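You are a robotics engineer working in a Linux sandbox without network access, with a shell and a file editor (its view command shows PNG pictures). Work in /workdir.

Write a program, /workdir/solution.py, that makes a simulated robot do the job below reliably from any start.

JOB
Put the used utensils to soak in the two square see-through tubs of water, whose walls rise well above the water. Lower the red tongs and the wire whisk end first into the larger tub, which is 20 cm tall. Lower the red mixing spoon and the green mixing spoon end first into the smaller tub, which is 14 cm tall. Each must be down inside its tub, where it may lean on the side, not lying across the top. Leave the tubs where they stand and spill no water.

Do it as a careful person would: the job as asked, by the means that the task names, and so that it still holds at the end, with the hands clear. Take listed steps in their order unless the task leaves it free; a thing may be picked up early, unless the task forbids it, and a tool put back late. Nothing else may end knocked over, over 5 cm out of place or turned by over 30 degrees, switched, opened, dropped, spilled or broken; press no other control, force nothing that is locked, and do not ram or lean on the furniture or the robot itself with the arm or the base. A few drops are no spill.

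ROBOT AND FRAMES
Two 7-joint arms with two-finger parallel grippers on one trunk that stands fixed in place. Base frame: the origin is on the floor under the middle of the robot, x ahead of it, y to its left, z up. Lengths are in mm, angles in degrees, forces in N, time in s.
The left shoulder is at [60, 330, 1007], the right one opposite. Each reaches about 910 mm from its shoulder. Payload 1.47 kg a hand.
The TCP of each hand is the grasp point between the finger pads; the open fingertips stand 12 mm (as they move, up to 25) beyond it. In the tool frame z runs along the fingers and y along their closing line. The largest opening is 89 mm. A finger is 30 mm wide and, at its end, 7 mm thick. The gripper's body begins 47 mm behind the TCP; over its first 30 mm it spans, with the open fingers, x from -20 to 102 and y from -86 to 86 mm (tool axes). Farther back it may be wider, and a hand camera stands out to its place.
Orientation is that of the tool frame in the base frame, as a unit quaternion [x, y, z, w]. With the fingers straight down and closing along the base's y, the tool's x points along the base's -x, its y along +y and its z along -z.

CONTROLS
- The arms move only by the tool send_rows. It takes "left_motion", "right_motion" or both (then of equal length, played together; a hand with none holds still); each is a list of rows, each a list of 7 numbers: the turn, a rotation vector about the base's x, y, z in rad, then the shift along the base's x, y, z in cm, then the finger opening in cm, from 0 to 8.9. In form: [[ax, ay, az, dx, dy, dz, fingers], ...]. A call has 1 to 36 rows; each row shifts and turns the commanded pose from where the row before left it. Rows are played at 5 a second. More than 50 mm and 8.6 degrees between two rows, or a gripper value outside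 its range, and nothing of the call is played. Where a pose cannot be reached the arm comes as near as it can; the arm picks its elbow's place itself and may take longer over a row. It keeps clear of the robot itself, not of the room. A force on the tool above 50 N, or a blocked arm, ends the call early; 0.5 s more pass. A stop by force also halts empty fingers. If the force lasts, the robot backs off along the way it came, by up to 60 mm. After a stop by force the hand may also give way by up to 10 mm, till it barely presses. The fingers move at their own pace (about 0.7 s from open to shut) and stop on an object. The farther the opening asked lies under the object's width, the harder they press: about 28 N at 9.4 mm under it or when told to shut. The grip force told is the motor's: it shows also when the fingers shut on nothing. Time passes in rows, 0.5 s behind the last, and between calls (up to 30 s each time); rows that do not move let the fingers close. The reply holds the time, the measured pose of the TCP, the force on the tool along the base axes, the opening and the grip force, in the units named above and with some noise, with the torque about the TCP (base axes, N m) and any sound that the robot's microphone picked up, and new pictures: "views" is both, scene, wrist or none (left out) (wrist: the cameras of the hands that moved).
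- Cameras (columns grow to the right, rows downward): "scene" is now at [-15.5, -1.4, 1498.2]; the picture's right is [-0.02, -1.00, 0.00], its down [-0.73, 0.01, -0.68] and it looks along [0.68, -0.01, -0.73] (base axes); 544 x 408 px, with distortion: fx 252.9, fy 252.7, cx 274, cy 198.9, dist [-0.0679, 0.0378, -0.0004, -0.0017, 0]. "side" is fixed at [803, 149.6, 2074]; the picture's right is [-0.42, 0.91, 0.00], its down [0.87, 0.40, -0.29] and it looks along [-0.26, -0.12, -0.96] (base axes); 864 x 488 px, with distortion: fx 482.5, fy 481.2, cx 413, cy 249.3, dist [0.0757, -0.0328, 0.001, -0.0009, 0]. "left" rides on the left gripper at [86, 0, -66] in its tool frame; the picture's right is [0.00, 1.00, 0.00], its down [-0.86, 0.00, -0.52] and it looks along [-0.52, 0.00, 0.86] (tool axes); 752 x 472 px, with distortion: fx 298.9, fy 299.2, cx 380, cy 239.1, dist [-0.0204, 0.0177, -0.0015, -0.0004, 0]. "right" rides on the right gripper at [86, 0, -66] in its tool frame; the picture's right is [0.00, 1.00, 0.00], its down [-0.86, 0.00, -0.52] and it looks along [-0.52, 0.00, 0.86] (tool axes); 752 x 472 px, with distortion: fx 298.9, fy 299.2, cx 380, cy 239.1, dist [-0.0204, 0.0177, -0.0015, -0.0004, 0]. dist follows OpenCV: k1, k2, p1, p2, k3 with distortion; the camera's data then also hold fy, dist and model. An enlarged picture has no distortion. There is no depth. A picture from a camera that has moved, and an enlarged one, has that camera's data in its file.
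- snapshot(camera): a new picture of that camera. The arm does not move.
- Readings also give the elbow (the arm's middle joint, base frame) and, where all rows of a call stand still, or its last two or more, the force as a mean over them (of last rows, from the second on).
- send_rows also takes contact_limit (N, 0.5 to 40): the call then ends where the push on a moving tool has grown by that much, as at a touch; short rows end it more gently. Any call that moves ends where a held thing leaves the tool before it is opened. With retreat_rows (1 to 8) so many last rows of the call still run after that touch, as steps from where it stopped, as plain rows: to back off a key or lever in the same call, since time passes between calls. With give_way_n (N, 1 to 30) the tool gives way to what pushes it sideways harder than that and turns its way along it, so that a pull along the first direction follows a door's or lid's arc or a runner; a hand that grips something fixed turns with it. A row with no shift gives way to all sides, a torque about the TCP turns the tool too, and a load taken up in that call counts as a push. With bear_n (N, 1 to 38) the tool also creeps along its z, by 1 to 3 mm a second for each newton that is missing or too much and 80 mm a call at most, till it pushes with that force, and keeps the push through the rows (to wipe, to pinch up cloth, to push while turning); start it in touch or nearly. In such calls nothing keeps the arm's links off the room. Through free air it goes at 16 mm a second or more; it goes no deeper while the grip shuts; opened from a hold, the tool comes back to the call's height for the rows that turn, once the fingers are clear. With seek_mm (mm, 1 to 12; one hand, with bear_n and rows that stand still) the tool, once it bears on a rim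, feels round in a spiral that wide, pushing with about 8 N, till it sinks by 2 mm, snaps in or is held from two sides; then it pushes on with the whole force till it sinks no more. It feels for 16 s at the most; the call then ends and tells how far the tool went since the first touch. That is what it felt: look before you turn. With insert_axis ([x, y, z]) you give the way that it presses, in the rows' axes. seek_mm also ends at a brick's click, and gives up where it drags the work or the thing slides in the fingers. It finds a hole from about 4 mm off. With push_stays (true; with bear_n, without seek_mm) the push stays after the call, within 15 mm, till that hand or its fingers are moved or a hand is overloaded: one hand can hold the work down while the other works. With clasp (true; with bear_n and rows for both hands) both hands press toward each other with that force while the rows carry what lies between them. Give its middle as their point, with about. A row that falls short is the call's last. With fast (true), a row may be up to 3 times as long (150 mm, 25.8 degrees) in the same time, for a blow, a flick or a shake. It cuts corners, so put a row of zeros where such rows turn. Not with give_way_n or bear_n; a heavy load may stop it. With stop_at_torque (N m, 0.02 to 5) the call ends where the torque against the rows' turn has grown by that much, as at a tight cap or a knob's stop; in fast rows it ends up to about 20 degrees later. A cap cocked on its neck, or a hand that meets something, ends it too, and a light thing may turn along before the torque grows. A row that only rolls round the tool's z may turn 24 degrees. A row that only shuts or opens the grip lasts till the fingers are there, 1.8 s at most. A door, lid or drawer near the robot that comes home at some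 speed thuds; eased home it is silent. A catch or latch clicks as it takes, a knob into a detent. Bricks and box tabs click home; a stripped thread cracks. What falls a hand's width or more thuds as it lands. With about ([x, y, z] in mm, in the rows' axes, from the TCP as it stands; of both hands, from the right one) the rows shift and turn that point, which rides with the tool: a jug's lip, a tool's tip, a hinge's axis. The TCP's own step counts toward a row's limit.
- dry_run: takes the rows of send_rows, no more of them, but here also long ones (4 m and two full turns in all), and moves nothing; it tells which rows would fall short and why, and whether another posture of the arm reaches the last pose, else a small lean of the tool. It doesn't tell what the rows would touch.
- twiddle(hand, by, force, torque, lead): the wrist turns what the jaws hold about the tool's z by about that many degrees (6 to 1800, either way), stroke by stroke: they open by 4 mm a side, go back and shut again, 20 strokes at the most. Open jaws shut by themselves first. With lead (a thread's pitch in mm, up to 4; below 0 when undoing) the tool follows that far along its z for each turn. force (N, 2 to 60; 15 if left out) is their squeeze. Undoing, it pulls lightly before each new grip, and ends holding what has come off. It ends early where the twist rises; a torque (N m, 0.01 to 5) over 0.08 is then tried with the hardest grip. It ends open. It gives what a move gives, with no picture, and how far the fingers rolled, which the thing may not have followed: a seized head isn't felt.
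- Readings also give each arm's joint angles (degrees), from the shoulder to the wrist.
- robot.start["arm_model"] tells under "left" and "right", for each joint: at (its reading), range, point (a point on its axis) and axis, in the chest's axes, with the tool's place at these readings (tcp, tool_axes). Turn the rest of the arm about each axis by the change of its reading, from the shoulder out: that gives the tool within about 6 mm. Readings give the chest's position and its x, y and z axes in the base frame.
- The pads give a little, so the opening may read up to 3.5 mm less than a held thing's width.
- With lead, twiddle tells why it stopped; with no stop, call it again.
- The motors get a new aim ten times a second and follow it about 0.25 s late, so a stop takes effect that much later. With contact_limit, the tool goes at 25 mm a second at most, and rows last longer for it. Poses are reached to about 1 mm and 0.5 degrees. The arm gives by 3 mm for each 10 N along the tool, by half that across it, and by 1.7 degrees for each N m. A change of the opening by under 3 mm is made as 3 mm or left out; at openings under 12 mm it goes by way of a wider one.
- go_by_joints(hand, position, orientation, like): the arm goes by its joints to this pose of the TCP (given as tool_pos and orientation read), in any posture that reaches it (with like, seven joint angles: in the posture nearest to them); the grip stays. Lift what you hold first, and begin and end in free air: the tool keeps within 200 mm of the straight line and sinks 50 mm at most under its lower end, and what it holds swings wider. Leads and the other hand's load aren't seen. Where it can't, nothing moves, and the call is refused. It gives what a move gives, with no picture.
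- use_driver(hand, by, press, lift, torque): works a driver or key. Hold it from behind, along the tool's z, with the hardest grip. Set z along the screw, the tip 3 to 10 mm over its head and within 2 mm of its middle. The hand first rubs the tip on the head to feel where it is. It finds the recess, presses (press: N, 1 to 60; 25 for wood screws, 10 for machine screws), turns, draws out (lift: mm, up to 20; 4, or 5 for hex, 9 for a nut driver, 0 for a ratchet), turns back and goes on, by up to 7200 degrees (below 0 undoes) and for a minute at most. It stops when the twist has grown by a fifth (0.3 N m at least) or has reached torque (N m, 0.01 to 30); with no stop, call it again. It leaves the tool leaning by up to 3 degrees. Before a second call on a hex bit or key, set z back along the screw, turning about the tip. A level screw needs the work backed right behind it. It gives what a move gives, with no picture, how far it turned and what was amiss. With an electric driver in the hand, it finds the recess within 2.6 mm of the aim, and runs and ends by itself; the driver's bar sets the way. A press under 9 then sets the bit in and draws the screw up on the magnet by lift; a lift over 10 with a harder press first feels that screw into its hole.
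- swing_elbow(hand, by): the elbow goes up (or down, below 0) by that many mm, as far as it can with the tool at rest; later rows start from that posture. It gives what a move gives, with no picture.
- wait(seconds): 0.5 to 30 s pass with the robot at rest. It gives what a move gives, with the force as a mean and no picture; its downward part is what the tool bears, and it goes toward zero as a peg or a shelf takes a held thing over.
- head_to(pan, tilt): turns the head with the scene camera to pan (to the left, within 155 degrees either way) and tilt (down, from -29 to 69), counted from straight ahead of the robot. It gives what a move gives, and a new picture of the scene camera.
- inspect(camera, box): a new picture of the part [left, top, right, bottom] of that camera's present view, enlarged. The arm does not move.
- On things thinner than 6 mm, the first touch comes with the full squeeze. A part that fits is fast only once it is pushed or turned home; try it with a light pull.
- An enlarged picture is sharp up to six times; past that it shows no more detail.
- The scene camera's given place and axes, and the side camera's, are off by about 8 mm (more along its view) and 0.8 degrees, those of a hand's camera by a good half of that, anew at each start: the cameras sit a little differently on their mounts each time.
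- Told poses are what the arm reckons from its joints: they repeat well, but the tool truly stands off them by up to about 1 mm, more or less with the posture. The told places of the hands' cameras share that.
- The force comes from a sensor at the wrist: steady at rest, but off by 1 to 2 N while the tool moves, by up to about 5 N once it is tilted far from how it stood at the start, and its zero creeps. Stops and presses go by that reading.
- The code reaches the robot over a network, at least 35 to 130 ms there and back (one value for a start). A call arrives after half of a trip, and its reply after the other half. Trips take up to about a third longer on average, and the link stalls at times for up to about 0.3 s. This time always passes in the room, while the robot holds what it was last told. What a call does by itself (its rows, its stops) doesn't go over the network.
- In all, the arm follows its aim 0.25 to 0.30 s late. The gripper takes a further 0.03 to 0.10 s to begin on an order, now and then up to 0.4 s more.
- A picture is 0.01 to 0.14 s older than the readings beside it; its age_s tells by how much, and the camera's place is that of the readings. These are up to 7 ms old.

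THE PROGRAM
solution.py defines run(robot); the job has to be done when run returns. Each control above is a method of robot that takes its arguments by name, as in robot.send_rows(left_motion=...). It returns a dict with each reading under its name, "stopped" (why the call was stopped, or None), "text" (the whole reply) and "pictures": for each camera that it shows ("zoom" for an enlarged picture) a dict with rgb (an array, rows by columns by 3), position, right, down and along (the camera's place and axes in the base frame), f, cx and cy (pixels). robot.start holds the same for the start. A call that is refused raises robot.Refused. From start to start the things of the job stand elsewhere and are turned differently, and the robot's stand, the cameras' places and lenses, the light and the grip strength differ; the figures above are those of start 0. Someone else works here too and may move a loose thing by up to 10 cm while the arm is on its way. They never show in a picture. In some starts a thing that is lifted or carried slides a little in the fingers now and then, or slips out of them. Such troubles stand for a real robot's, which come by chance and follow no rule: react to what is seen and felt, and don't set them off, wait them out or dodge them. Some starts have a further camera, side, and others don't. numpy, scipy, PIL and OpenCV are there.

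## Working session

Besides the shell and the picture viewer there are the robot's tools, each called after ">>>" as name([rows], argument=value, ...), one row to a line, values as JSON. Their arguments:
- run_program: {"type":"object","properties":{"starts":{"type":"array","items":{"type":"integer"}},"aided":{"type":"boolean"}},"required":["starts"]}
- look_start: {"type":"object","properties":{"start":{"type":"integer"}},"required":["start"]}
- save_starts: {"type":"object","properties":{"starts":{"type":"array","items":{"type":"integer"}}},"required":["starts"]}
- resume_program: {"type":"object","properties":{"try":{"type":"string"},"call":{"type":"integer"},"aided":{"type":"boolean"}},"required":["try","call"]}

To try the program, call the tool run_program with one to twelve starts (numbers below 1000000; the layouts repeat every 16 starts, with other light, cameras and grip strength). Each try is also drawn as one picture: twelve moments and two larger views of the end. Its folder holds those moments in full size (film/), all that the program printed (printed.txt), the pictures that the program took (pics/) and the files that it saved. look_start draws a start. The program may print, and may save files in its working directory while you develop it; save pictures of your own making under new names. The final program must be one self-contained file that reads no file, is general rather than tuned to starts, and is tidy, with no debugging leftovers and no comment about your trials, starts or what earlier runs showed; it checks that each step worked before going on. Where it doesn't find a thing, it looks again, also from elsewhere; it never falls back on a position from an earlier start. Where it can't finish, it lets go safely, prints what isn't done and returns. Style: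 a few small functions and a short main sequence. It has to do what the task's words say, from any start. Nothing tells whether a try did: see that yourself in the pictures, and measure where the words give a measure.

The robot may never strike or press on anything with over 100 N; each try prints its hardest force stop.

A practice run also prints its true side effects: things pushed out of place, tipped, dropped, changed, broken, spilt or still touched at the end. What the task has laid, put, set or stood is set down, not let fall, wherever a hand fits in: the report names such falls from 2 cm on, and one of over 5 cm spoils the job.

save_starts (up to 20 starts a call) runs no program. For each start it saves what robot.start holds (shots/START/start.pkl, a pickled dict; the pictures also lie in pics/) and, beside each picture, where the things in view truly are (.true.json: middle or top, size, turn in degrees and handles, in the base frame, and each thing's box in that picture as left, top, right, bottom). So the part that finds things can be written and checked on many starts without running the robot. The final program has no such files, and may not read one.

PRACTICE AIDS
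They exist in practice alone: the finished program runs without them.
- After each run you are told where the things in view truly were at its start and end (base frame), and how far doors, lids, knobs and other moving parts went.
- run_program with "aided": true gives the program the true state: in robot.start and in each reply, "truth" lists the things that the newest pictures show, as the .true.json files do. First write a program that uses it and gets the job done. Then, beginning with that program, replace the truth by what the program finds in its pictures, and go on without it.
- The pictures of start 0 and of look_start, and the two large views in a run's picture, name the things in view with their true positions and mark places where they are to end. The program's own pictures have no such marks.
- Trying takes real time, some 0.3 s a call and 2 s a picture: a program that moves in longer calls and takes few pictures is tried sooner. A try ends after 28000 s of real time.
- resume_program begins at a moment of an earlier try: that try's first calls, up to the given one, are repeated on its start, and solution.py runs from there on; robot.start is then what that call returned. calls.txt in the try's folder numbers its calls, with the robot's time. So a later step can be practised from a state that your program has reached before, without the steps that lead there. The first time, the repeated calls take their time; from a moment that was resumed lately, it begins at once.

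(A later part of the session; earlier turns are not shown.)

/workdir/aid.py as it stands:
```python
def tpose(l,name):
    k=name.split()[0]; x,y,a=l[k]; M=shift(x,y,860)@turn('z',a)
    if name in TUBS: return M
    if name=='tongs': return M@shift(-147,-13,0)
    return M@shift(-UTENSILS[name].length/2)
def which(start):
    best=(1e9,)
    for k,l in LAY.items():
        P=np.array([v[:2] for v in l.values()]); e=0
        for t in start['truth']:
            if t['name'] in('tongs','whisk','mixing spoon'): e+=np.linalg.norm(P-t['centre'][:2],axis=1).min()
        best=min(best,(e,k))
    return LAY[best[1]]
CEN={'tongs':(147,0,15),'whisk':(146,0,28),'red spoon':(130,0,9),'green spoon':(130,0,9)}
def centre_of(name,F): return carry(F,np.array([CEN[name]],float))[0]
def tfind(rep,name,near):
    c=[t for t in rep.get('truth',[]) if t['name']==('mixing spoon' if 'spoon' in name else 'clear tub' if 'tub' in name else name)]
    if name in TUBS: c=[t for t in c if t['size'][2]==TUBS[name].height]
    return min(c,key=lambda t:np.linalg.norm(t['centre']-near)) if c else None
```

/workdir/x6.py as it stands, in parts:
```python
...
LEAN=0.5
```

>>> run_program(starts=[177,178,179,180,181,182,183,184,185,186,187,188], aided=true)

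```text
start 177: the program ran to its end; ended at 2023 s after 1142 calls; force stops 0; side effects: spatula on the floor; spatula was dropped, not set down; tongs was dropped, not set down; tongs was let fall 22 cm into its place; picture: runs/031_start177/film.png
truly, at the start (base frame, mm): tongs middle [581.0, 178.0, 875.0], turned 109.0 degrees; whisk middle [599.0, 552.0, 888.0], turned -120.0 degrees; mixing spoon middle [671.0, -236.0, 869.0], turned -2.0 degrees; mixing spoon middle [599.0, -388.0, 869.0], turned -23.0 degrees; clear tub middle [535.0, -98.0, 930.0], turned -21.0 degrees
truly, at the end (base frame, mm): tongs middle [802.0, 81.0, 1007.0], turned -151.0 degrees; whisk middle [758.0, 113.0, 1009.0], turned -70.0 degrees; mixing spoon middle [194.0, -211.0, 38.0], turned 139.0 degrees; mixing spoon middle [553.0, -75.0, 958.0], turned -97.0 degrees
no tongs to be seen on the table
no red spoon to be seen on the table
Not seen in their tubs: red spoon

start 178: the program ran to its end; ended at 1300 s after 682 calls; force stops 0; side effects: tongs was dropped, not set down; tongs was let fall 22 cm into its place; picture: runs/031_start178/film.png
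truly, at the start (base frame, mm): tongs middle [590.0, 319.0, 875.0], turned -174.0 degrees; whisk middle [654.0, 539.0, 888.0], turned -172.0 degrees; mixing spoon middle [564.0, -190.0, 869.0], turned 174.0 degrees; mixing spoon middle [538.0, -318.0, 869.0], turned -12.0 degrees; clear tub middle [429.0, 148.0, 960.0], turned 179.0 degrees
truly, at the end (base frame, mm): tongs middle [455.0, 208.0, 998.0], turned -51.0 degrees; whisk middle [411.0, 93.0, 1009.0], turned 85.0 degrees; mixing spoon middle [620.0, 35.0, 956.0], turned -156.0 degrees; mixing spoon middle [690.0, 50.0, 959.0], turned -129.0 degrees
no tongs to be seen on the table
no red spoon to be seen on the table
All four utensils are soaking.

start 179: the program ran to its end; ended at 1009 s after 517 calls; force stops 0; side effects: tongs was dropped, not set down; tongs was let fall 18 cm into its place; picture: runs/031_start179/film.png
truly, at the start (base frame, mm): tongs middle [811.0, 196.0, 875.0], turned 1.0 degrees; whisk middle [666.0, 436.0, 888.0], turned -74.0 degrees; mixing spoon middle [610.0, -290.0, 869.0], turned 0.0 degrees; mixing spoon middle [635.0, -425.0, 869.0], turned -150.0 degrees; clear tub middle [538.0, 62.0, 960.0], turned 79.0 degrees
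truly, at the end (base frame, mm): tongs middle [837.0, 188.0, 995.0], turned -19.0 degrees; whisk middle [582.0, 100.0, 1002.0], turned -135.0 degrees; mixing spoon middle [894.0, -201.0, 959.0], turned 145.0 degrees; mixing spoon middle [843.0, -207.0, 951.0], turned 20.0 degrees
no tongs to be seen on the table
Not seen in their tubs: tongs

start 180: the program ran to its end; ended at 1353 s after 633 calls; force stops 0; side effects: none; picture: runs/031_start180/film.png
truly, at the start (base frame, mm): tongs middle [610.0, 260.0, 875.0], turned 13.0 degrees; whisk middle [693.0, 517.0, 888.0], turned 13.0 degrees; mixing spoon middle [466.0, -191.0, 869.0], turned -111.0 degrees; mixing spoon middle [707.0, -387.0, 869.0], turned 29.0 degrees; clear tub middle [546.0, 90.0, 960.0], turned -104.0 degrees
truly, at the end (base frame, mm): tongs middle [516.0, 132.0, 993.0], turned -88.0 degrees; whisk middle [561.0, 32.0, 1001.0], turned 132.0 degrees; mixing spoon middle [692.0, -90.0, 955.0], turned -138.0 degrees; mixing spoon middle [700.0, -117.0, 958.0], turned -137.0 degrees
All four utensils are soaking.

start 181: the program ran to its end; ended at 2798 s after 1552 calls; force stops 0; side effects: spatula on the floor; spatula on the floor; tray was pushed out of place; spatula was dropped, not set down; spatula was dropped, not set down; picture: runs/031_start181/film.png
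truly, at the start (base frame, mm): tongs middle [671.0, 261.0, 875.0], turned 177.0 degrees; whisk middle [607.0, 464.0, 888.0], turned -81.0 degrees; mixing spoon middle [508.0, -246.0, 868.0], turned 0.0 degrees; mixing spoon middle [728.0, -321.0, 869.0], turned 92.0 degrees; clear tub middle [654.0, 131.0, 960.0], turned 179.0 degrees
truly, at the end (base frame, mm): tongs middle [557.0, 21.0, 962.0], turned 135.0 degrees; whisk middle [658.0, 20.0, 999.0], turned -80.0 degrees; mixing spoon middle [174.0, -227.0, 37.0], turned -177.0 degrees; mixing spoon middle [294.0, -201.0, 11.0], turned 81.0 degrees; clear tub middle [582.0, -102.0, 930.0], turned 109.0 degrees
no tongs to be seen on the table
no red spoon to be seen on the table
no green spoon to be seen on the table
Not seen in their tubs: tongs, whisk, red spoon, green spoon

start 182: the program ran to its end; ended at 2556 s after 1326 calls; force stops 0; side effects: tray was pushed out of place; tongs was dropped, not set down; tongs was let fall 21 cm into its place; picture: runs/031_start182/film.png
truly, at the start (base frame, mm): tongs middle [493.0, 119.0, 875.0], turned 80.0 degrees; whisk middle [806.0, 364.0, 888.0], turned 88.0 degrees; mixing spoon middle [560.0, -290.0, 869.0], turned 0.0 degrees; mixing spoon middle [578.0, -434.0, 869.0], turned 168.0 degrees
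truly, at the end (base frame, mm): tongs middle [616.0, 121.0, 998.0], turned -37.0 degrees; whisk middle [525.0, 44.0, 1005.0], turned -5.0 degrees; mixing spoon middle [805.0, -200.0, 959.0], turned -70.0 degrees; mixing spoon middle [789.0, -256.0, 954.0], turned 76.0 degrees
no tongs to be seen on the table
no whisk to be seen on the table
Not seen in their tubs: whisk

start 183: the program ran to its end; ended at 1141 s after 540 calls; force stops 0; side effects: spatula on the floor; picture: runs/031_start183/film.png
truly, at the start (base frame, mm): tongs middle [662.0, 232.0, 875.0], turned -176.0 degrees; whisk middle [715.0, 404.0, 888.0], turned 20.0 degrees; mixing spoon middle [561.0, -275.0, 869.0], turned 1.0 degrees; mixing spoon middle [782.0, -385.0, 869.0], turned 13.0 degrees; clear tub middle [496.0, 91.0, 960.0], turned 3.0 degrees
truly, at the end (base frame, mm): tongs middle [520.0, 117.0, 1008.0], turned -127.0 degrees; whisk middle [479.0, 137.0, 1009.0], turned -131.0 degrees; mixing spoon middle [356.0, 61.0, 9.0], turned -2.0 degrees; mixing spoon middle [592.0, -75.0, 954.0], turned -34.0 degrees
no red spoon to be seen on the table
Not seen in their tubs: red spoon

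start 184: the program ran to its end; ended at 1567 s after 698 calls; force stops 0; side effects: none; picture: runs/031_start184/film.png
truly, at the start (base frame, mm): tongs middle [663.0, 343.0, 875.0], turned -6.0 degrees; whisk middle [687.0, 481.0, 888.0], turned -161.0 degrees; mixing spoon middle [668.0, -215.0, 869.0], turned -4.0 degrees; mixing spoon middle [664.0, -320.0, 869.0], turned -163.0 degrees
truly, at the end (base frame, mm): tongs middle [627.0, 97.0, 998.0], turned 86.0 degrees; whisk middle [674.0, 198.0, 1007.0], turned -125.0 degrees; mixing spoon middle [853.0, -89.0, 869.0], turned 23.0 degrees; mixing spoon middle [614.0, -38.0, 951.0], turned -27.0 degrees
no green spoon to be seen on the table
Not seen in their tubs: red spoon

start 185: the program ran to its end; ended at 1085 s after 601 calls; force stops 0; side effects: none; picture: runs/031_start185/film.png
truly, at the start (base frame, mm): tongs middle [595.0, 224.0, 875.0], turned 0.0 degrees; whisk middle [712.0, 333.0, 888.0], turned -10.0 degrees; mixing spoon middle [736.0, -248.0, 869.0], turned 91.0 degrees; mixing spoon middle [592.0, -453.0, 869.0], turned 18.0 degrees; clear tub middle [596.0, 83.0, 960.0], turned 163.0 degrees
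truly, at the end (base frame, mm): tongs middle [697.0, 165.0, 994.0], turned 50.0 degrees; whisk middle [475.0, 74.0, 1006.0], turned 170.0 degrees; mixing spoon middle [577.0, -176.0, 953.0], turned 131.0 degrees; mixing spoon middle [550.0, -131.0, 954.0], turned -43.0 degrees
no tongs to be seen on the table
no whisk to be seen on the table
no red spoon to be seen on the table
Not seen in their tubs: tongs

start 186: the program ran to its end; ended at 1299 s after 787 calls; force stops 0; side effects: spatula on the floor; spatula was dropped, not set down; picture: runs/031_start186/film.png
truly, at the start (base frame, mm): tongs middle [652.0, 233.0, 875.0], turned 3.0 degrees; whisk middle [653.0, 533.0, 888.0], turned 36.0 degrees; mixing spoon middle [512.0, -344.0, 869.0], turned 174.0 degrees; mixing spoon middle [533.0, -474.0, 869.0], turned -3.0 degrees; clear tub middle [478.0, 78.0, 960.0], turned -82.0 degrees; clear tub middle [577.0, -198.0, 930.0], turned 69.0 degrees
truly, at the end (base frame, mm): tongs middle [465.0, 223.0, 981.0], turned 96.0 degrees; whisk middle [464.0, -61.0, 1005.0], turned -91.0 degrees; mixing spoon middle [589.0, -218.0, 953.0], turned 111.0 degrees; mixing spoon middle [206.0, -367.0, 8.0], turned 85.0 degrees; clear tub middle [577.0, -198.0, 930.0], turned 69.0 degrees
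no tongs to be seen on the table
no whisk to be seen on the table
no red spoon to be seen on the table
no green spoon to be seen on the table
Not seen in their tubs: tongs, whisk, green spoon

start 187: the program ran to its end; ended at 806 s after 416 calls; force stops 0; side effects: spatula on the floor; spatula on the floor; picture: runs/031_start187/film.png
truly, at the start (base frame, mm): tongs middle [652.0, 264.0, 875.0], turned 5.0 degrees; whisk middle [592.0, 477.0, 888.0], turned 84.0 degrees; mixing spoon middle [514.0, -221.0, 869.0], turned -3.0 degrees; mixing spoon middle [455.0, -361.0, 869.0], turned 160.0 degrees; clear tub middle [511.0, 106.0, 960.0], turned 14.0 degrees
truly, at the end (base frame, mm): tongs middle [572.0, 94.0, 999.0], turned -162.0 degrees; whisk middle [478.0, 51.0, 1009.0], turned 60.0 degrees; mixing spoon middle [318.0, -123.0, 31.0], turned -15.0 degrees; mixing spoon middle [270.0, -76.0, 37.0], turned -7.0 degrees; clear tub middle [580.0, -100.0, 930.0], turned -90.0 degrees
no red spoon to be seen on the table
no green spoon to be seen on the table
Not seen in their tubs: red spoon, green spoon

start 188: the program ran to its end; ended at 1385 s after 671 calls; force stops 0; side effects: none; picture: runs/031_start188/film.png
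truly, at the start (base frame, mm): tongs middle [645.0, 274.0, 875.0], turned 0.0 degrees; whisk middle [645.0, 400.0, 888.0], turned -156.0 degrees; mixing spoon middle [589.0, -253.0, 869.0], turned -171.0 degrees; mixing spoon middle [690.0, -386.0, 869.0], turned 24.0 degrees
truly, at the end (base frame, mm): tongs middle [655.0, 48.0, 995.0], turned -171.0 degrees; whisk middle [810.0, 142.0, 1007.0], turned -139.0 degrees; mixing spoon middle [853.0, -79.0, 959.0], turned -139.0 degrees; mixing spoon middle [848.0, -104.0, 954.0], turned -106.0 degrees; clear tub middle [847.0, -124.0, 930.0], turned 22.0 degrees; clear tub middle [762.0, 106.0, 960.0], turned -9.0 degrees
no tongs to be seen on the table
no green spoon to be seen on the table
All four utensils are soaking.
```

```bash
cd /workdir; cat > s2.sh <<'EOF'
#!/bin/bash
r=$1; shift; for d in $( [ $# = 0 ] && ls -d runs/${r}_start* || for s in "$@"; do echo runs/${r}_start$s; done ); do echo "== ${d#*start}"; grep -v '^#' $d/dbg.txt | grep -vE 'LOCATE|PICKED|LIKE|CALIB|All four|HOLD|LOWERING|testdrop|CPU' | cut -c5-110 | sed -E 's/ spoon//; s/\[ +/[/g; s/\.\]/]/g; s/\. +/ /g; s/PLAN tipped tongs (.)[a-z]* ([a-z]+) ([0-9.]+).*/| TI \2/; s/PLAN (..)[a-z]* (.)[a-z]* ([a-z]+) ([0-9.]+).*/| \1 \3/; s/DOWN /D/; s/SOAKING [a-z ]+ (.)[a-z]+ .*/\1/; s/PRINT the .* row ([0-9]+).*held thing.*/SLIP\1/; s/PRINT the handle.*/MOVED/; s/PRINT the fingers missed.*/MISS/; s/PRINT the fingers did not.*/NOTDOWN/; s/PRINT no .*to be seen.*/NOTSEEN/; s/PRINT/!!/; s/ALOFT [a-z]+ ([0-9.]+) (\[[^]]*\]) x (\[[^]]*\]).*/A\1\2/; s/TESTLEAN [a-z]+ (\[[^]]*\]).*/LEAN\1/; s/TESTDROP [a-z]+ head/DROP/; s/tubdist /d/' | tr '\n' ' ' | tr -s ' '; echo; done
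EOF
chmod +x s2.sh; ./s2.sh 031
```

```text
== 177
| to slide | to tub DROP [757 85 271] d28 T A0.37[828 78 1003] NOTSEEN | wh slide | wh tub LEAN[693 99 1015] T A0.57[638 128 1002] A0.59[1141 674 919] !! there is no way to do it A0.71[1291 173 913] !! there is no way to do it A0.71[1150 804 959] !! there is no way to do it A0.59[627 134 999] A0.59[1236 347 890] !! there is no way to do it | wh slide | wh slide | wh tub D-6 T | re tub LEAN[509 -180 995] F | re tub NOTDOWN F | re tub DROP [490 -248 236] d160 F !! there is no way to do it !! there is no way to do it A0.00[130 0 0] NOTSEEN | gr tub LEAN[548 -188 992] F | gr slide MOVED | gr slide | gr tub LEAN[478 -200 971] SLIP8 F | gr tub D+5 T !! Not seen in their tubs: red 
== 178
| to tub DROP [461 249 264] d107 T A0.29[474 215 1024] A0.43[491 213 1000] NOTSEEN | wh slide | wh tub LEAN[579 145 1023] SLIP9 F A0.63[1115 -36 887] !! there is no way to do it A0.65[589 255 959] | wh slide | wh tub D-4 T | re tub DROP [596 -40 204] d97 T A0.63[637 -3 949] NOTSEEN | gr tub LEAN[574 81 994] SLIP5 F | gr tub DROP [632 -89 188] d129 F | gr slide | gr tub SLIP11 F | gr tub D+82 D-0 T 
== 179
| to slide | to tub DROP [784 178 243] d268 F A0.39[866 194 1001] A0.40[862 196 992] A0.26[840 230 960] NOTSEEN | wh tub DROP [695 324 36] d303 T | wh tub D+2 T | re tub DROP [754 -270 109] d131 F | re tub LEAN[784 -161 995] F | re tub D-3 T | gr tub LEAN[781 -251 987] SLIP6 F | gr tub LEAN[777 -251 985] F | gr slide | gr tub D-10 T !! Not seen in their tubs: tongs 
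== 180
| to slide | to tub DROP [732 283 264] d271 F | TI slide | TI tub D-3 T | wh tub DROP [791 519 264] d497 F | wh slide | wh tub D+54 D+54 D+93 D+2 T | re tub MOVED F | re tub LEAN[699 -219 990] F | re slide | re tub LEAN[592 -101 990] F | re tub D-10 T | gr tub LEAN[584 -127 983] F | gr slide | gr tub LEAN[593 -97 989] F | gr tub D-2 T 
== 181
| wh tub LEAN[665 -30 1024] T A0.57[1215 22 875] !! there is no way to do it A0.59[1191 53 893] !! there is no way to do it | to slide | to tub LEAN[538 109 999] F A0.37[551 85 985] A0.31[554 91 990] A0.28[560 91 996] NOTSEEN !! there is no way to take the whisk !! there is no way to take the whisk !! there is no way to take the whisk !! there is no way to take the whisk !! there is no way to take the whisk | wh slide MISS !! there is no way to take the whisk !! there is no way to do it | wh slide A0.48[1105 824 873] !! there is no way to do it A0.67[972 1139 862] !! there is no way to do it | wh nudge NOTDOWN A0.56[1129 523 947] !! there is no way to do it A0.52[1151 267 926] !! there is no way to do it | wh slide | re tub LEAN[488 -108 995] F A0.45[546 36 946] A0.40[548 28 942] A0.38[546 28 946] NOTSEEN | gr tub DROP [686 -182 141] d135 F | gr slide MISS | gr nudge | gr nudge | gr nudge | gr nudge | gr slide | gr tub LEAN[464 -94 974] F A0.00[130 0 0] NOTSEEN !! Not seen in their tubs: tongs, whisk, red, green spoon 
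== 182
| to tub DROP [590 149 265] d117 T A0.32[625 169 984] A0.31[619 129 997] A0.32[633 127 974] NOTSEEN | wh slide | wh tub LEAN[564 44 1016] T | wh nudge NOTDOWN | wh nudge NOTDOWN A0.56[1098 1003 887] !! there is no way to do it A0.53[1017 790 935] !! there is no way to do it A0.65[1128 168 905] !! there is no way to do it | wh slide A0.76[524 -4 938] A0.72[1212 195 869] !! there is no way to do it A0.62[741 828 819] !! there is no way to do it A0.58[1118 142 923] !! there is no way to do it A0.71[1026 1130 851] !! there is no way to do it | wh slide A0.80[549 780 867] A0.57[752 569 873] A0.63[539 643 881] NOTSEEN SED go_by_joints it found no way there; nothing moved !! go_by_joints was refused: it found no way there; nothing moved | re tub LEAN[700 -217 980] F | re slide | re slide | re tub LEAN[696 -247 977] F | re slide | re tub D-1 T | gr tub LEAN[750 -320 984] F | gr slide | gr tub LEAN[693 -259 972] F | gr slide | gr tub D+3 T !! Not seen in their tubs: whisk 
== 183
| to slide | to tub DROP [732 109 40] d237 F | to slide | to slide | to tub D+2 T | wh tub DROP [828 447 36] d488 F | wh slide | wh tub D-9 T | re tub LEAN[523 -99 995] F A0.00[130 0 0] NOTSEEN | gr tub LEAN[599 -188 993] T | gr slide | gr tub LEAN[593 -186 993] F | gr slide | gr tub D+1 T !! Not seen in their tubs: red 
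== 184
| to tub MOVED F | to tub DROP [817 283 64] d225 F | wh slide | wh tub DROP [764 286 34] d188 SLIP16 F | wh tub D+4 T | to nudge !! there is no way to take the tongs | to nudge | to nudge | to nudge | to slide | to tub D+14 T | re tub LEAN[744 -64 1000] F | gr tub LEAN[605 -143 984] F | gr tub DROP [659 -72 204] d38 T A0.76[618 -38 959] NOTSEEN !! there is no way to take the red !! there is no way to take the red !! there is no way to take the red !! there is no way to take the red !! there is no way to take the red !! there is no way to take the red !! there is no way to take the red !! there is no way to take the red | re nudge NOTDOWN !! there is no way to take the red | re nudge NOTDOWN !! there is no way to take the red !! there is no way to take the red !! there is no way to take the red !! there is no way to take the red !! there is no way to take the red | re nudge !! Not seen in their tubs: red 
== 185
| to tub DROP [700 206 64] d162 F A0.30[728 163 953] A0.30[695 202 968] A0.42[679 167 997] | wh tub LEAN[506 69 1016] T A0.32[715 152 981] A0.34[696 188 980] A0.28[717 141 961] NOTSEEN A0.60[493 113 972] A0.55[645 781 825] A0.63[1129 307 880] NOTSEEN | re tub DROP [613 -142 203] d48 T A0.55[583 -177 948] NOTSEEN | gr tub LEAN[523 -239 986] F | gr tub LEAN[542 -275 967] F | gr slide | gr tub D+2 T !! Not seen in their tubs: tongs 
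== 186
| to slide | to tub LEAN[480 217 991] F A0.50[479 235 1005] A0.29[479 238 984] A0.31[487 211 980] NOTSEEN | wh tub LEAN[465 -72 1023] T | wh slide MISS A0.59[991 302 966] A0.60[1081 462 1005] !! there is no way to do it A0.65[1273 538 870] !! there is no way to do it A0.75[1001 148 943] !! there is no way to do it A0.51[417 445 841] A0.51[411 773 843] A0.71[1082 648 891] NOTSEEN | re tub DROP [549 -227 204] d41 T A0.40[594 -223 944] NOTSEEN | gr tub LEAN[489 -158 988] F A0.00[130 0 0] NOTSEEN !! Not seen in their tubs: tongs, whisk, green 
== 187
| to slide | to tub DROP [681 125 143] d171 F | to slide | to tub D+10 T | wh tub DROP [544 501 264] d392 F | wh tub D-1 T | re tub LEAN[464 -94 972] F A0.00[130 0 0] NOTSEEN | gr tub LEAN[475 -95 979] F A0.00[130 0 0] NOTSEEN !! Not seen in their tubs: red, green spoon 
== 188
| to tub LEAN[656 60 1000] T A0.34[671 53 966] A0.28[662 77 1025] A0.27[678 36 963] NOTSEEN | wh slide | wh tub DROP [636 155 263] d137 F | wh slide MISS | wh slide | wh tub SLIP16 F | wh tub D+4 T | re tub LEAN[745 -159 977] F | re slide | re tub LEAN[766 -196 979] F | re tub D-16 T | gr tub LEAN[745 -149 981] F | gr slide | gr tub DROP [874 -139 204] d30 T A0.57[844 -101 951] NOTSEEN 
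```

```bash
cd /workdir && wc -l src/*.py && cat mk.py && cat ed.py && diff -r src_v6 src
```

```text
  171 src/a_geo.py
  304 src/b_vis.py
  154 src/c_arm.py
  323 src/d_plan.py
  118 src/e_move.py
  340 src/f_job.py
 1410 total
import sys,json
parts=[open(f'src/{n}.py').read() for n in sys.argv[2].split(',')] if len(sys.argv)>2 else None
import glob
src=''.join(parts or [open(f).read() for f in sorted(glob.glob('src/*.py'))])
x=sys.argv[1]
if x=='final': open('solution.py','w').write(src.rstrip()+'\n')
else: open('solution.py','w').write(src+'\n'+open('harness.py').read()+open('aid.py').read()+'LAY='+open('layouts.json').read()+'\n'+open(x).read())
def sub(f,a,b):
    f='src/'+f+'.py' if '.' not in f else f
    s=open(f).read(); assert s.count(a)==1,(f,s.count(a),a); open(f,'w').write(s.replace(a,b))
def cut(f,a,b,new):
    f='src/'+f+'.py' if '.' not in f else f
    s=open(f).read(); i=s.index(a); j=s.index(b,i) if b else len(s); open(f,'w').write(s[:i]+new+s[j:])
diff -r src_v6/b_vis.py src/b_vis.py
105c105
< def template(name, band):
---
> def template(name, band, against=1):
114c114
<     margin, band, against = (4, 20, 2) if name == "whisk" else (1, band, 1)
---
>     margin, band = (4, 20) if name == "whisk" else (1, band)
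127c127
<     points, weights = template(name, 26 if name in TUBS else 14)
---
>     points, weights = template(name, 26 if name in TUBS else 14, against=2 if name == "whisk" else 1)
174a175,203
> 
> 
> def locate_aloft(name, pictures, world):
>     """The best pose for a utensil that may stand or lean in any way, and how well it matches."""
>     others = [placed(world.poses[other], balls_of(other)) + (0, 0, 0, 8)
>               for other in UTENSILS if other in world.poses and other not in guises(name)]
>     pictures = [picture | {"fingers": np.vstack([picture["fingers"], *others])} for picture in pictures]
>     space = AREA[::2, ::2] + columns(0, 0, world.table + np.arange(10, 280, 10))[:, None, None]
>     solid = space[layers(pictures, cue_of(name), space).sum(0) > 2.2]
>     if len(solid) < 20:
>         return np.eye(4), 0
>     (points, weights), middle = template(name, 26), spine(name, UTENSILS[name].length / 2)
> 
>     def scores(frames, step=3):
>         return overlay(pictures, cue_of(name), carry(frames, points[::step])) @ weights[::step] * step
> 
>     def moved(frame, values):
>         return frame @ middle @ pose(values[:3]) @ spin(values[3:] / 100) @ np.linalg.inv(middle)
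> 
>     first, second = RANDOM.choice(solid, (2, 6000))
>     axes = unit(second - first + RANDOM.normal(0, 3, first.shape))
>     across = unit(np.cross(RANDOM.normal((-1, 0, 1), 0.7, axes.shape), axes))
>     frames = pose(first, columns(axes, across, np.cross(axes, across)))
>     frames = frames @ np.linalg.inv(spine(name, RANDOM.uniform(0, UTENSILS[name].length, len(frames))))
>     fits = []
>     for frame in frames[scores(frames, 23).argsort()[-6:]]:
>         values, score = polish(lambda values: scores(moved(frame, values)), [10, 5, 5, 30, 5, 5])
>         fits.append((moved(frame, values), score))
>     return max(fits, key=lambda fit: fit[1])
diff -r src_v6/c_arm.py src/c_arm.py
103c103
<         self.borne, self.doubted, self.clutter = [], set(), np.zeros((0, 4))
---
>         self.borne, self.tried, self.doubted, self.clutter = [], [], set(), np.zeros((0, 4))
diff -r src_v6/d_plan.py src/d_plan.py
67c67
<     """Postures at grasping tool poses and over them, and the costs of picking there."""
---
>     """Postures at grasping tool poses and over them, and the costs of picking there; more where it was often tried."""
70c70,71
<     return low, high, np.where(reached, costs, np.inf)
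---
>     repeats = sum(norm(tools[:, :3, 3] - place) < 40 for place in arm.world.tried)
>     return low, high, np.where(reached, costs + 2 * np.maximum(repeats - 1, 0), np.inf)
154,157c155,158
< def fall_costs(world, paths):
<     """The costs of carrying a head high and upright near the table's edge; dropped there, it may bounce off."""
<     turns = norm(np.diff(paths[..., :3, :3], axis=1)).max(-1)
<     runs = np.maximum(norm(np.diff(paths[..., :3, 3], axis=1)), 280 * turns)
---
> def fall_costs(world, name, paths):
>     """The costs of carrying a utensil high and upright near the table's edge; dropped there, it may bounce off."""
>     paths = paths @ spine(name, UTENSILS[name].balance)
>     runs = np.maximum(norm(np.diff(paths[..., :3, 3], axis=1)), 280 * norm(np.diff(paths[..., :3, :3], axis=1)).max(-1))
159c160
<     return (runs * risks[:, 1:]).sum(1) / 50000
---
>     return (runs * risks[:, 1:]).sum(1) / 80000
178c179
<     loads, falls = load_costs(world, name, paths), fall_costs(world, paths @ head_of(name))
---
>     loads, falls = load_costs(world, name, paths), fall_costs(world, name, paths)
209c210,211
<     world, middle = arm.world, shift(UTENSILS[name].length / 2)
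---
>     world, now = arm.world, arm.world.poses[name]
>     middle, heading = shift(*middle_of(name, now)[:2], world.table), np.degrees(np.arctan2(now[1, 0], now[0, 0]))
211c213
<     frames = world.poses[name] @ middle @ shift(x, y) @ turn("z", yaw) @ np.linalg.inv(middle)
---
>     frames = middle @ shift(x, y) @ turn("z", heading + yaw) @ shift(-UTENSILS[name].length / 2)
diff -r src_v6/f_job.py src/f_job.py
5c5,6
< GOOD_MATCH = {"red": 0.42, "green": 0.42, "water": 0.42, "wire": 0.6}
---
> SLANTS = shift(z=110) @ spin(np.array([(0.65, -0.3, 0), (0, -0.75, 0), (-0.65, -0.3, 0), (0, 0, 0)]))
> GOOD_MATCH = {"red": 0.42, "green": 0.42, "water": 0.42, "wire": 0.62}
8,9c9,10
< def look_down(arms, place):
<     """A picture from a hand's camera that looks straight down from as near over a place as it gets."""
---
> def look_down(arms, place, slant=np.eye(4)):
>     """A picture from a hand's camera that looks down, straight or at a slant, from as near over a place as it gets."""
13,14c14,15
<     eyes = (*place[:2], arm.world.table + EYE_HEIGHT) + 50 * offsets
<     cameras = pose(eyes) @ turn("z", RANDOM.uniform(0, 360, len(eyes))) @ turn("x", 180) @ shift(y=50)
---
>     eyes = shift(*place[:2], arm.world.table) @ slant @ pose(50 * offsets + (0, 0, EYE_HEIGHT))
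>     cameras = eyes @ turn("z", RANDOM.uniform(0, 360, len(eyes))) @ turn("x", 180) @ shift(y=50)
38a40,45
> def in_a_tub(world, name, frame):
>     balls = placed(frame, balls_of(name))
>     return any((norm(balls[balls[:, 2] < world.table + tub.height - 40, :2] - world.poses[key][:2, 3])
>                 < tub.foot - 5).any() for key, tub in TUBS.items())
> 
> 
49c56,72
<     return name in TUBS or all(norm(covered - world.poses[tub][:2, 3]).min() > TUBS[tub].foot - 15 for tub in TUBS)
---
>     return name in TUBS or not in_a_tub(world, name, frame)
> 
> 
> def find_aloft(arms, name):
>     """Look from all sides for a utensil that stands or leans outside the tubs; if it does, its pose is noted."""
>     world, upright = arms[0].world, guises(name)[0]
>     ends = world.poses.keys() & {*guises(name), UTENSILS[name].tub}
>     place = np.mean([middle_of(end, world.poses[end]) for end in ends], 0)
>     for _ in range(3):
>         frame, score = locate_aloft(upright, [look_down(arms, place, slant) for slant in SLANTS], world)
>         if score < GOOD_MATCH[cue_of(name)] / 2 or in_a_tub(world, upright, frame):
>             return False
>         place, last = middle_of(upright, frame), place
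>         if score > GOOD_MATCH[cue_of(name)] and norm(place[:2] - last[:2]) < 80:
>             world.note(upright, frame)
>             return True
>     return False
64a88,89
>     if name in UTENSILS and find_aloft(arms, name):
>         return guises(name)[0]
164a190
>     arm.world.tried.append(tool[:3, 3])
182c208,211
<     """Feel for the table beside a utensil and shut the fingers on it; returns the plan for the height felt."""
---
>     """Feel for the table beside a utensil and shut the fingers on it; returns the plan for the height felt.
> 
>     There is no table beside a handle that is aloft or juts over the edge, where that of the whisk droops.
>     """
184,188c213,220
<     touched = come_down(plan, world.table_doubt + 5 + carry(plan.hold, fingertips(plan.opening))[:, 2].min())
<     rise = carry(arm.at, fingertips(arm.width))[:, 2].min() - world.table
<     if not touched or rise > world.table_doubt:
<         raise Trouble(f"the fingers did not come down on the table beside the {name}")
<     arm.move([shift(z=rise) @ world.poses[name] @ plan.hold])
---
>     aim, rise = world.poses[name] @ plan.hold, 0
>     if come_down(plan, world.table_doubt + 5 + carry(plan.hold, fingertips(plan.opening))[:, 2].min()):
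>         rise = carry(arm.at, fingertips(arm.width))[:, 2].min() - world.table
>         if rise > world.table_doubt:
>             raise Trouble(f"the fingers did not come down on the table beside the {name}")
>         arm.move([shift(z=rise) @ aim])
>     else:
>         arm.follow([shift(z=-32 if name == "whisk" else -6) @ aim], 2, contact_limit=3)
195,196c227,229
<     world.set_table(world.table + rise)
<     world.table_doubt = 7
---
>     if rise:
>         world.set_table(world.table + rise)
>         world.table_doubt = 7
```

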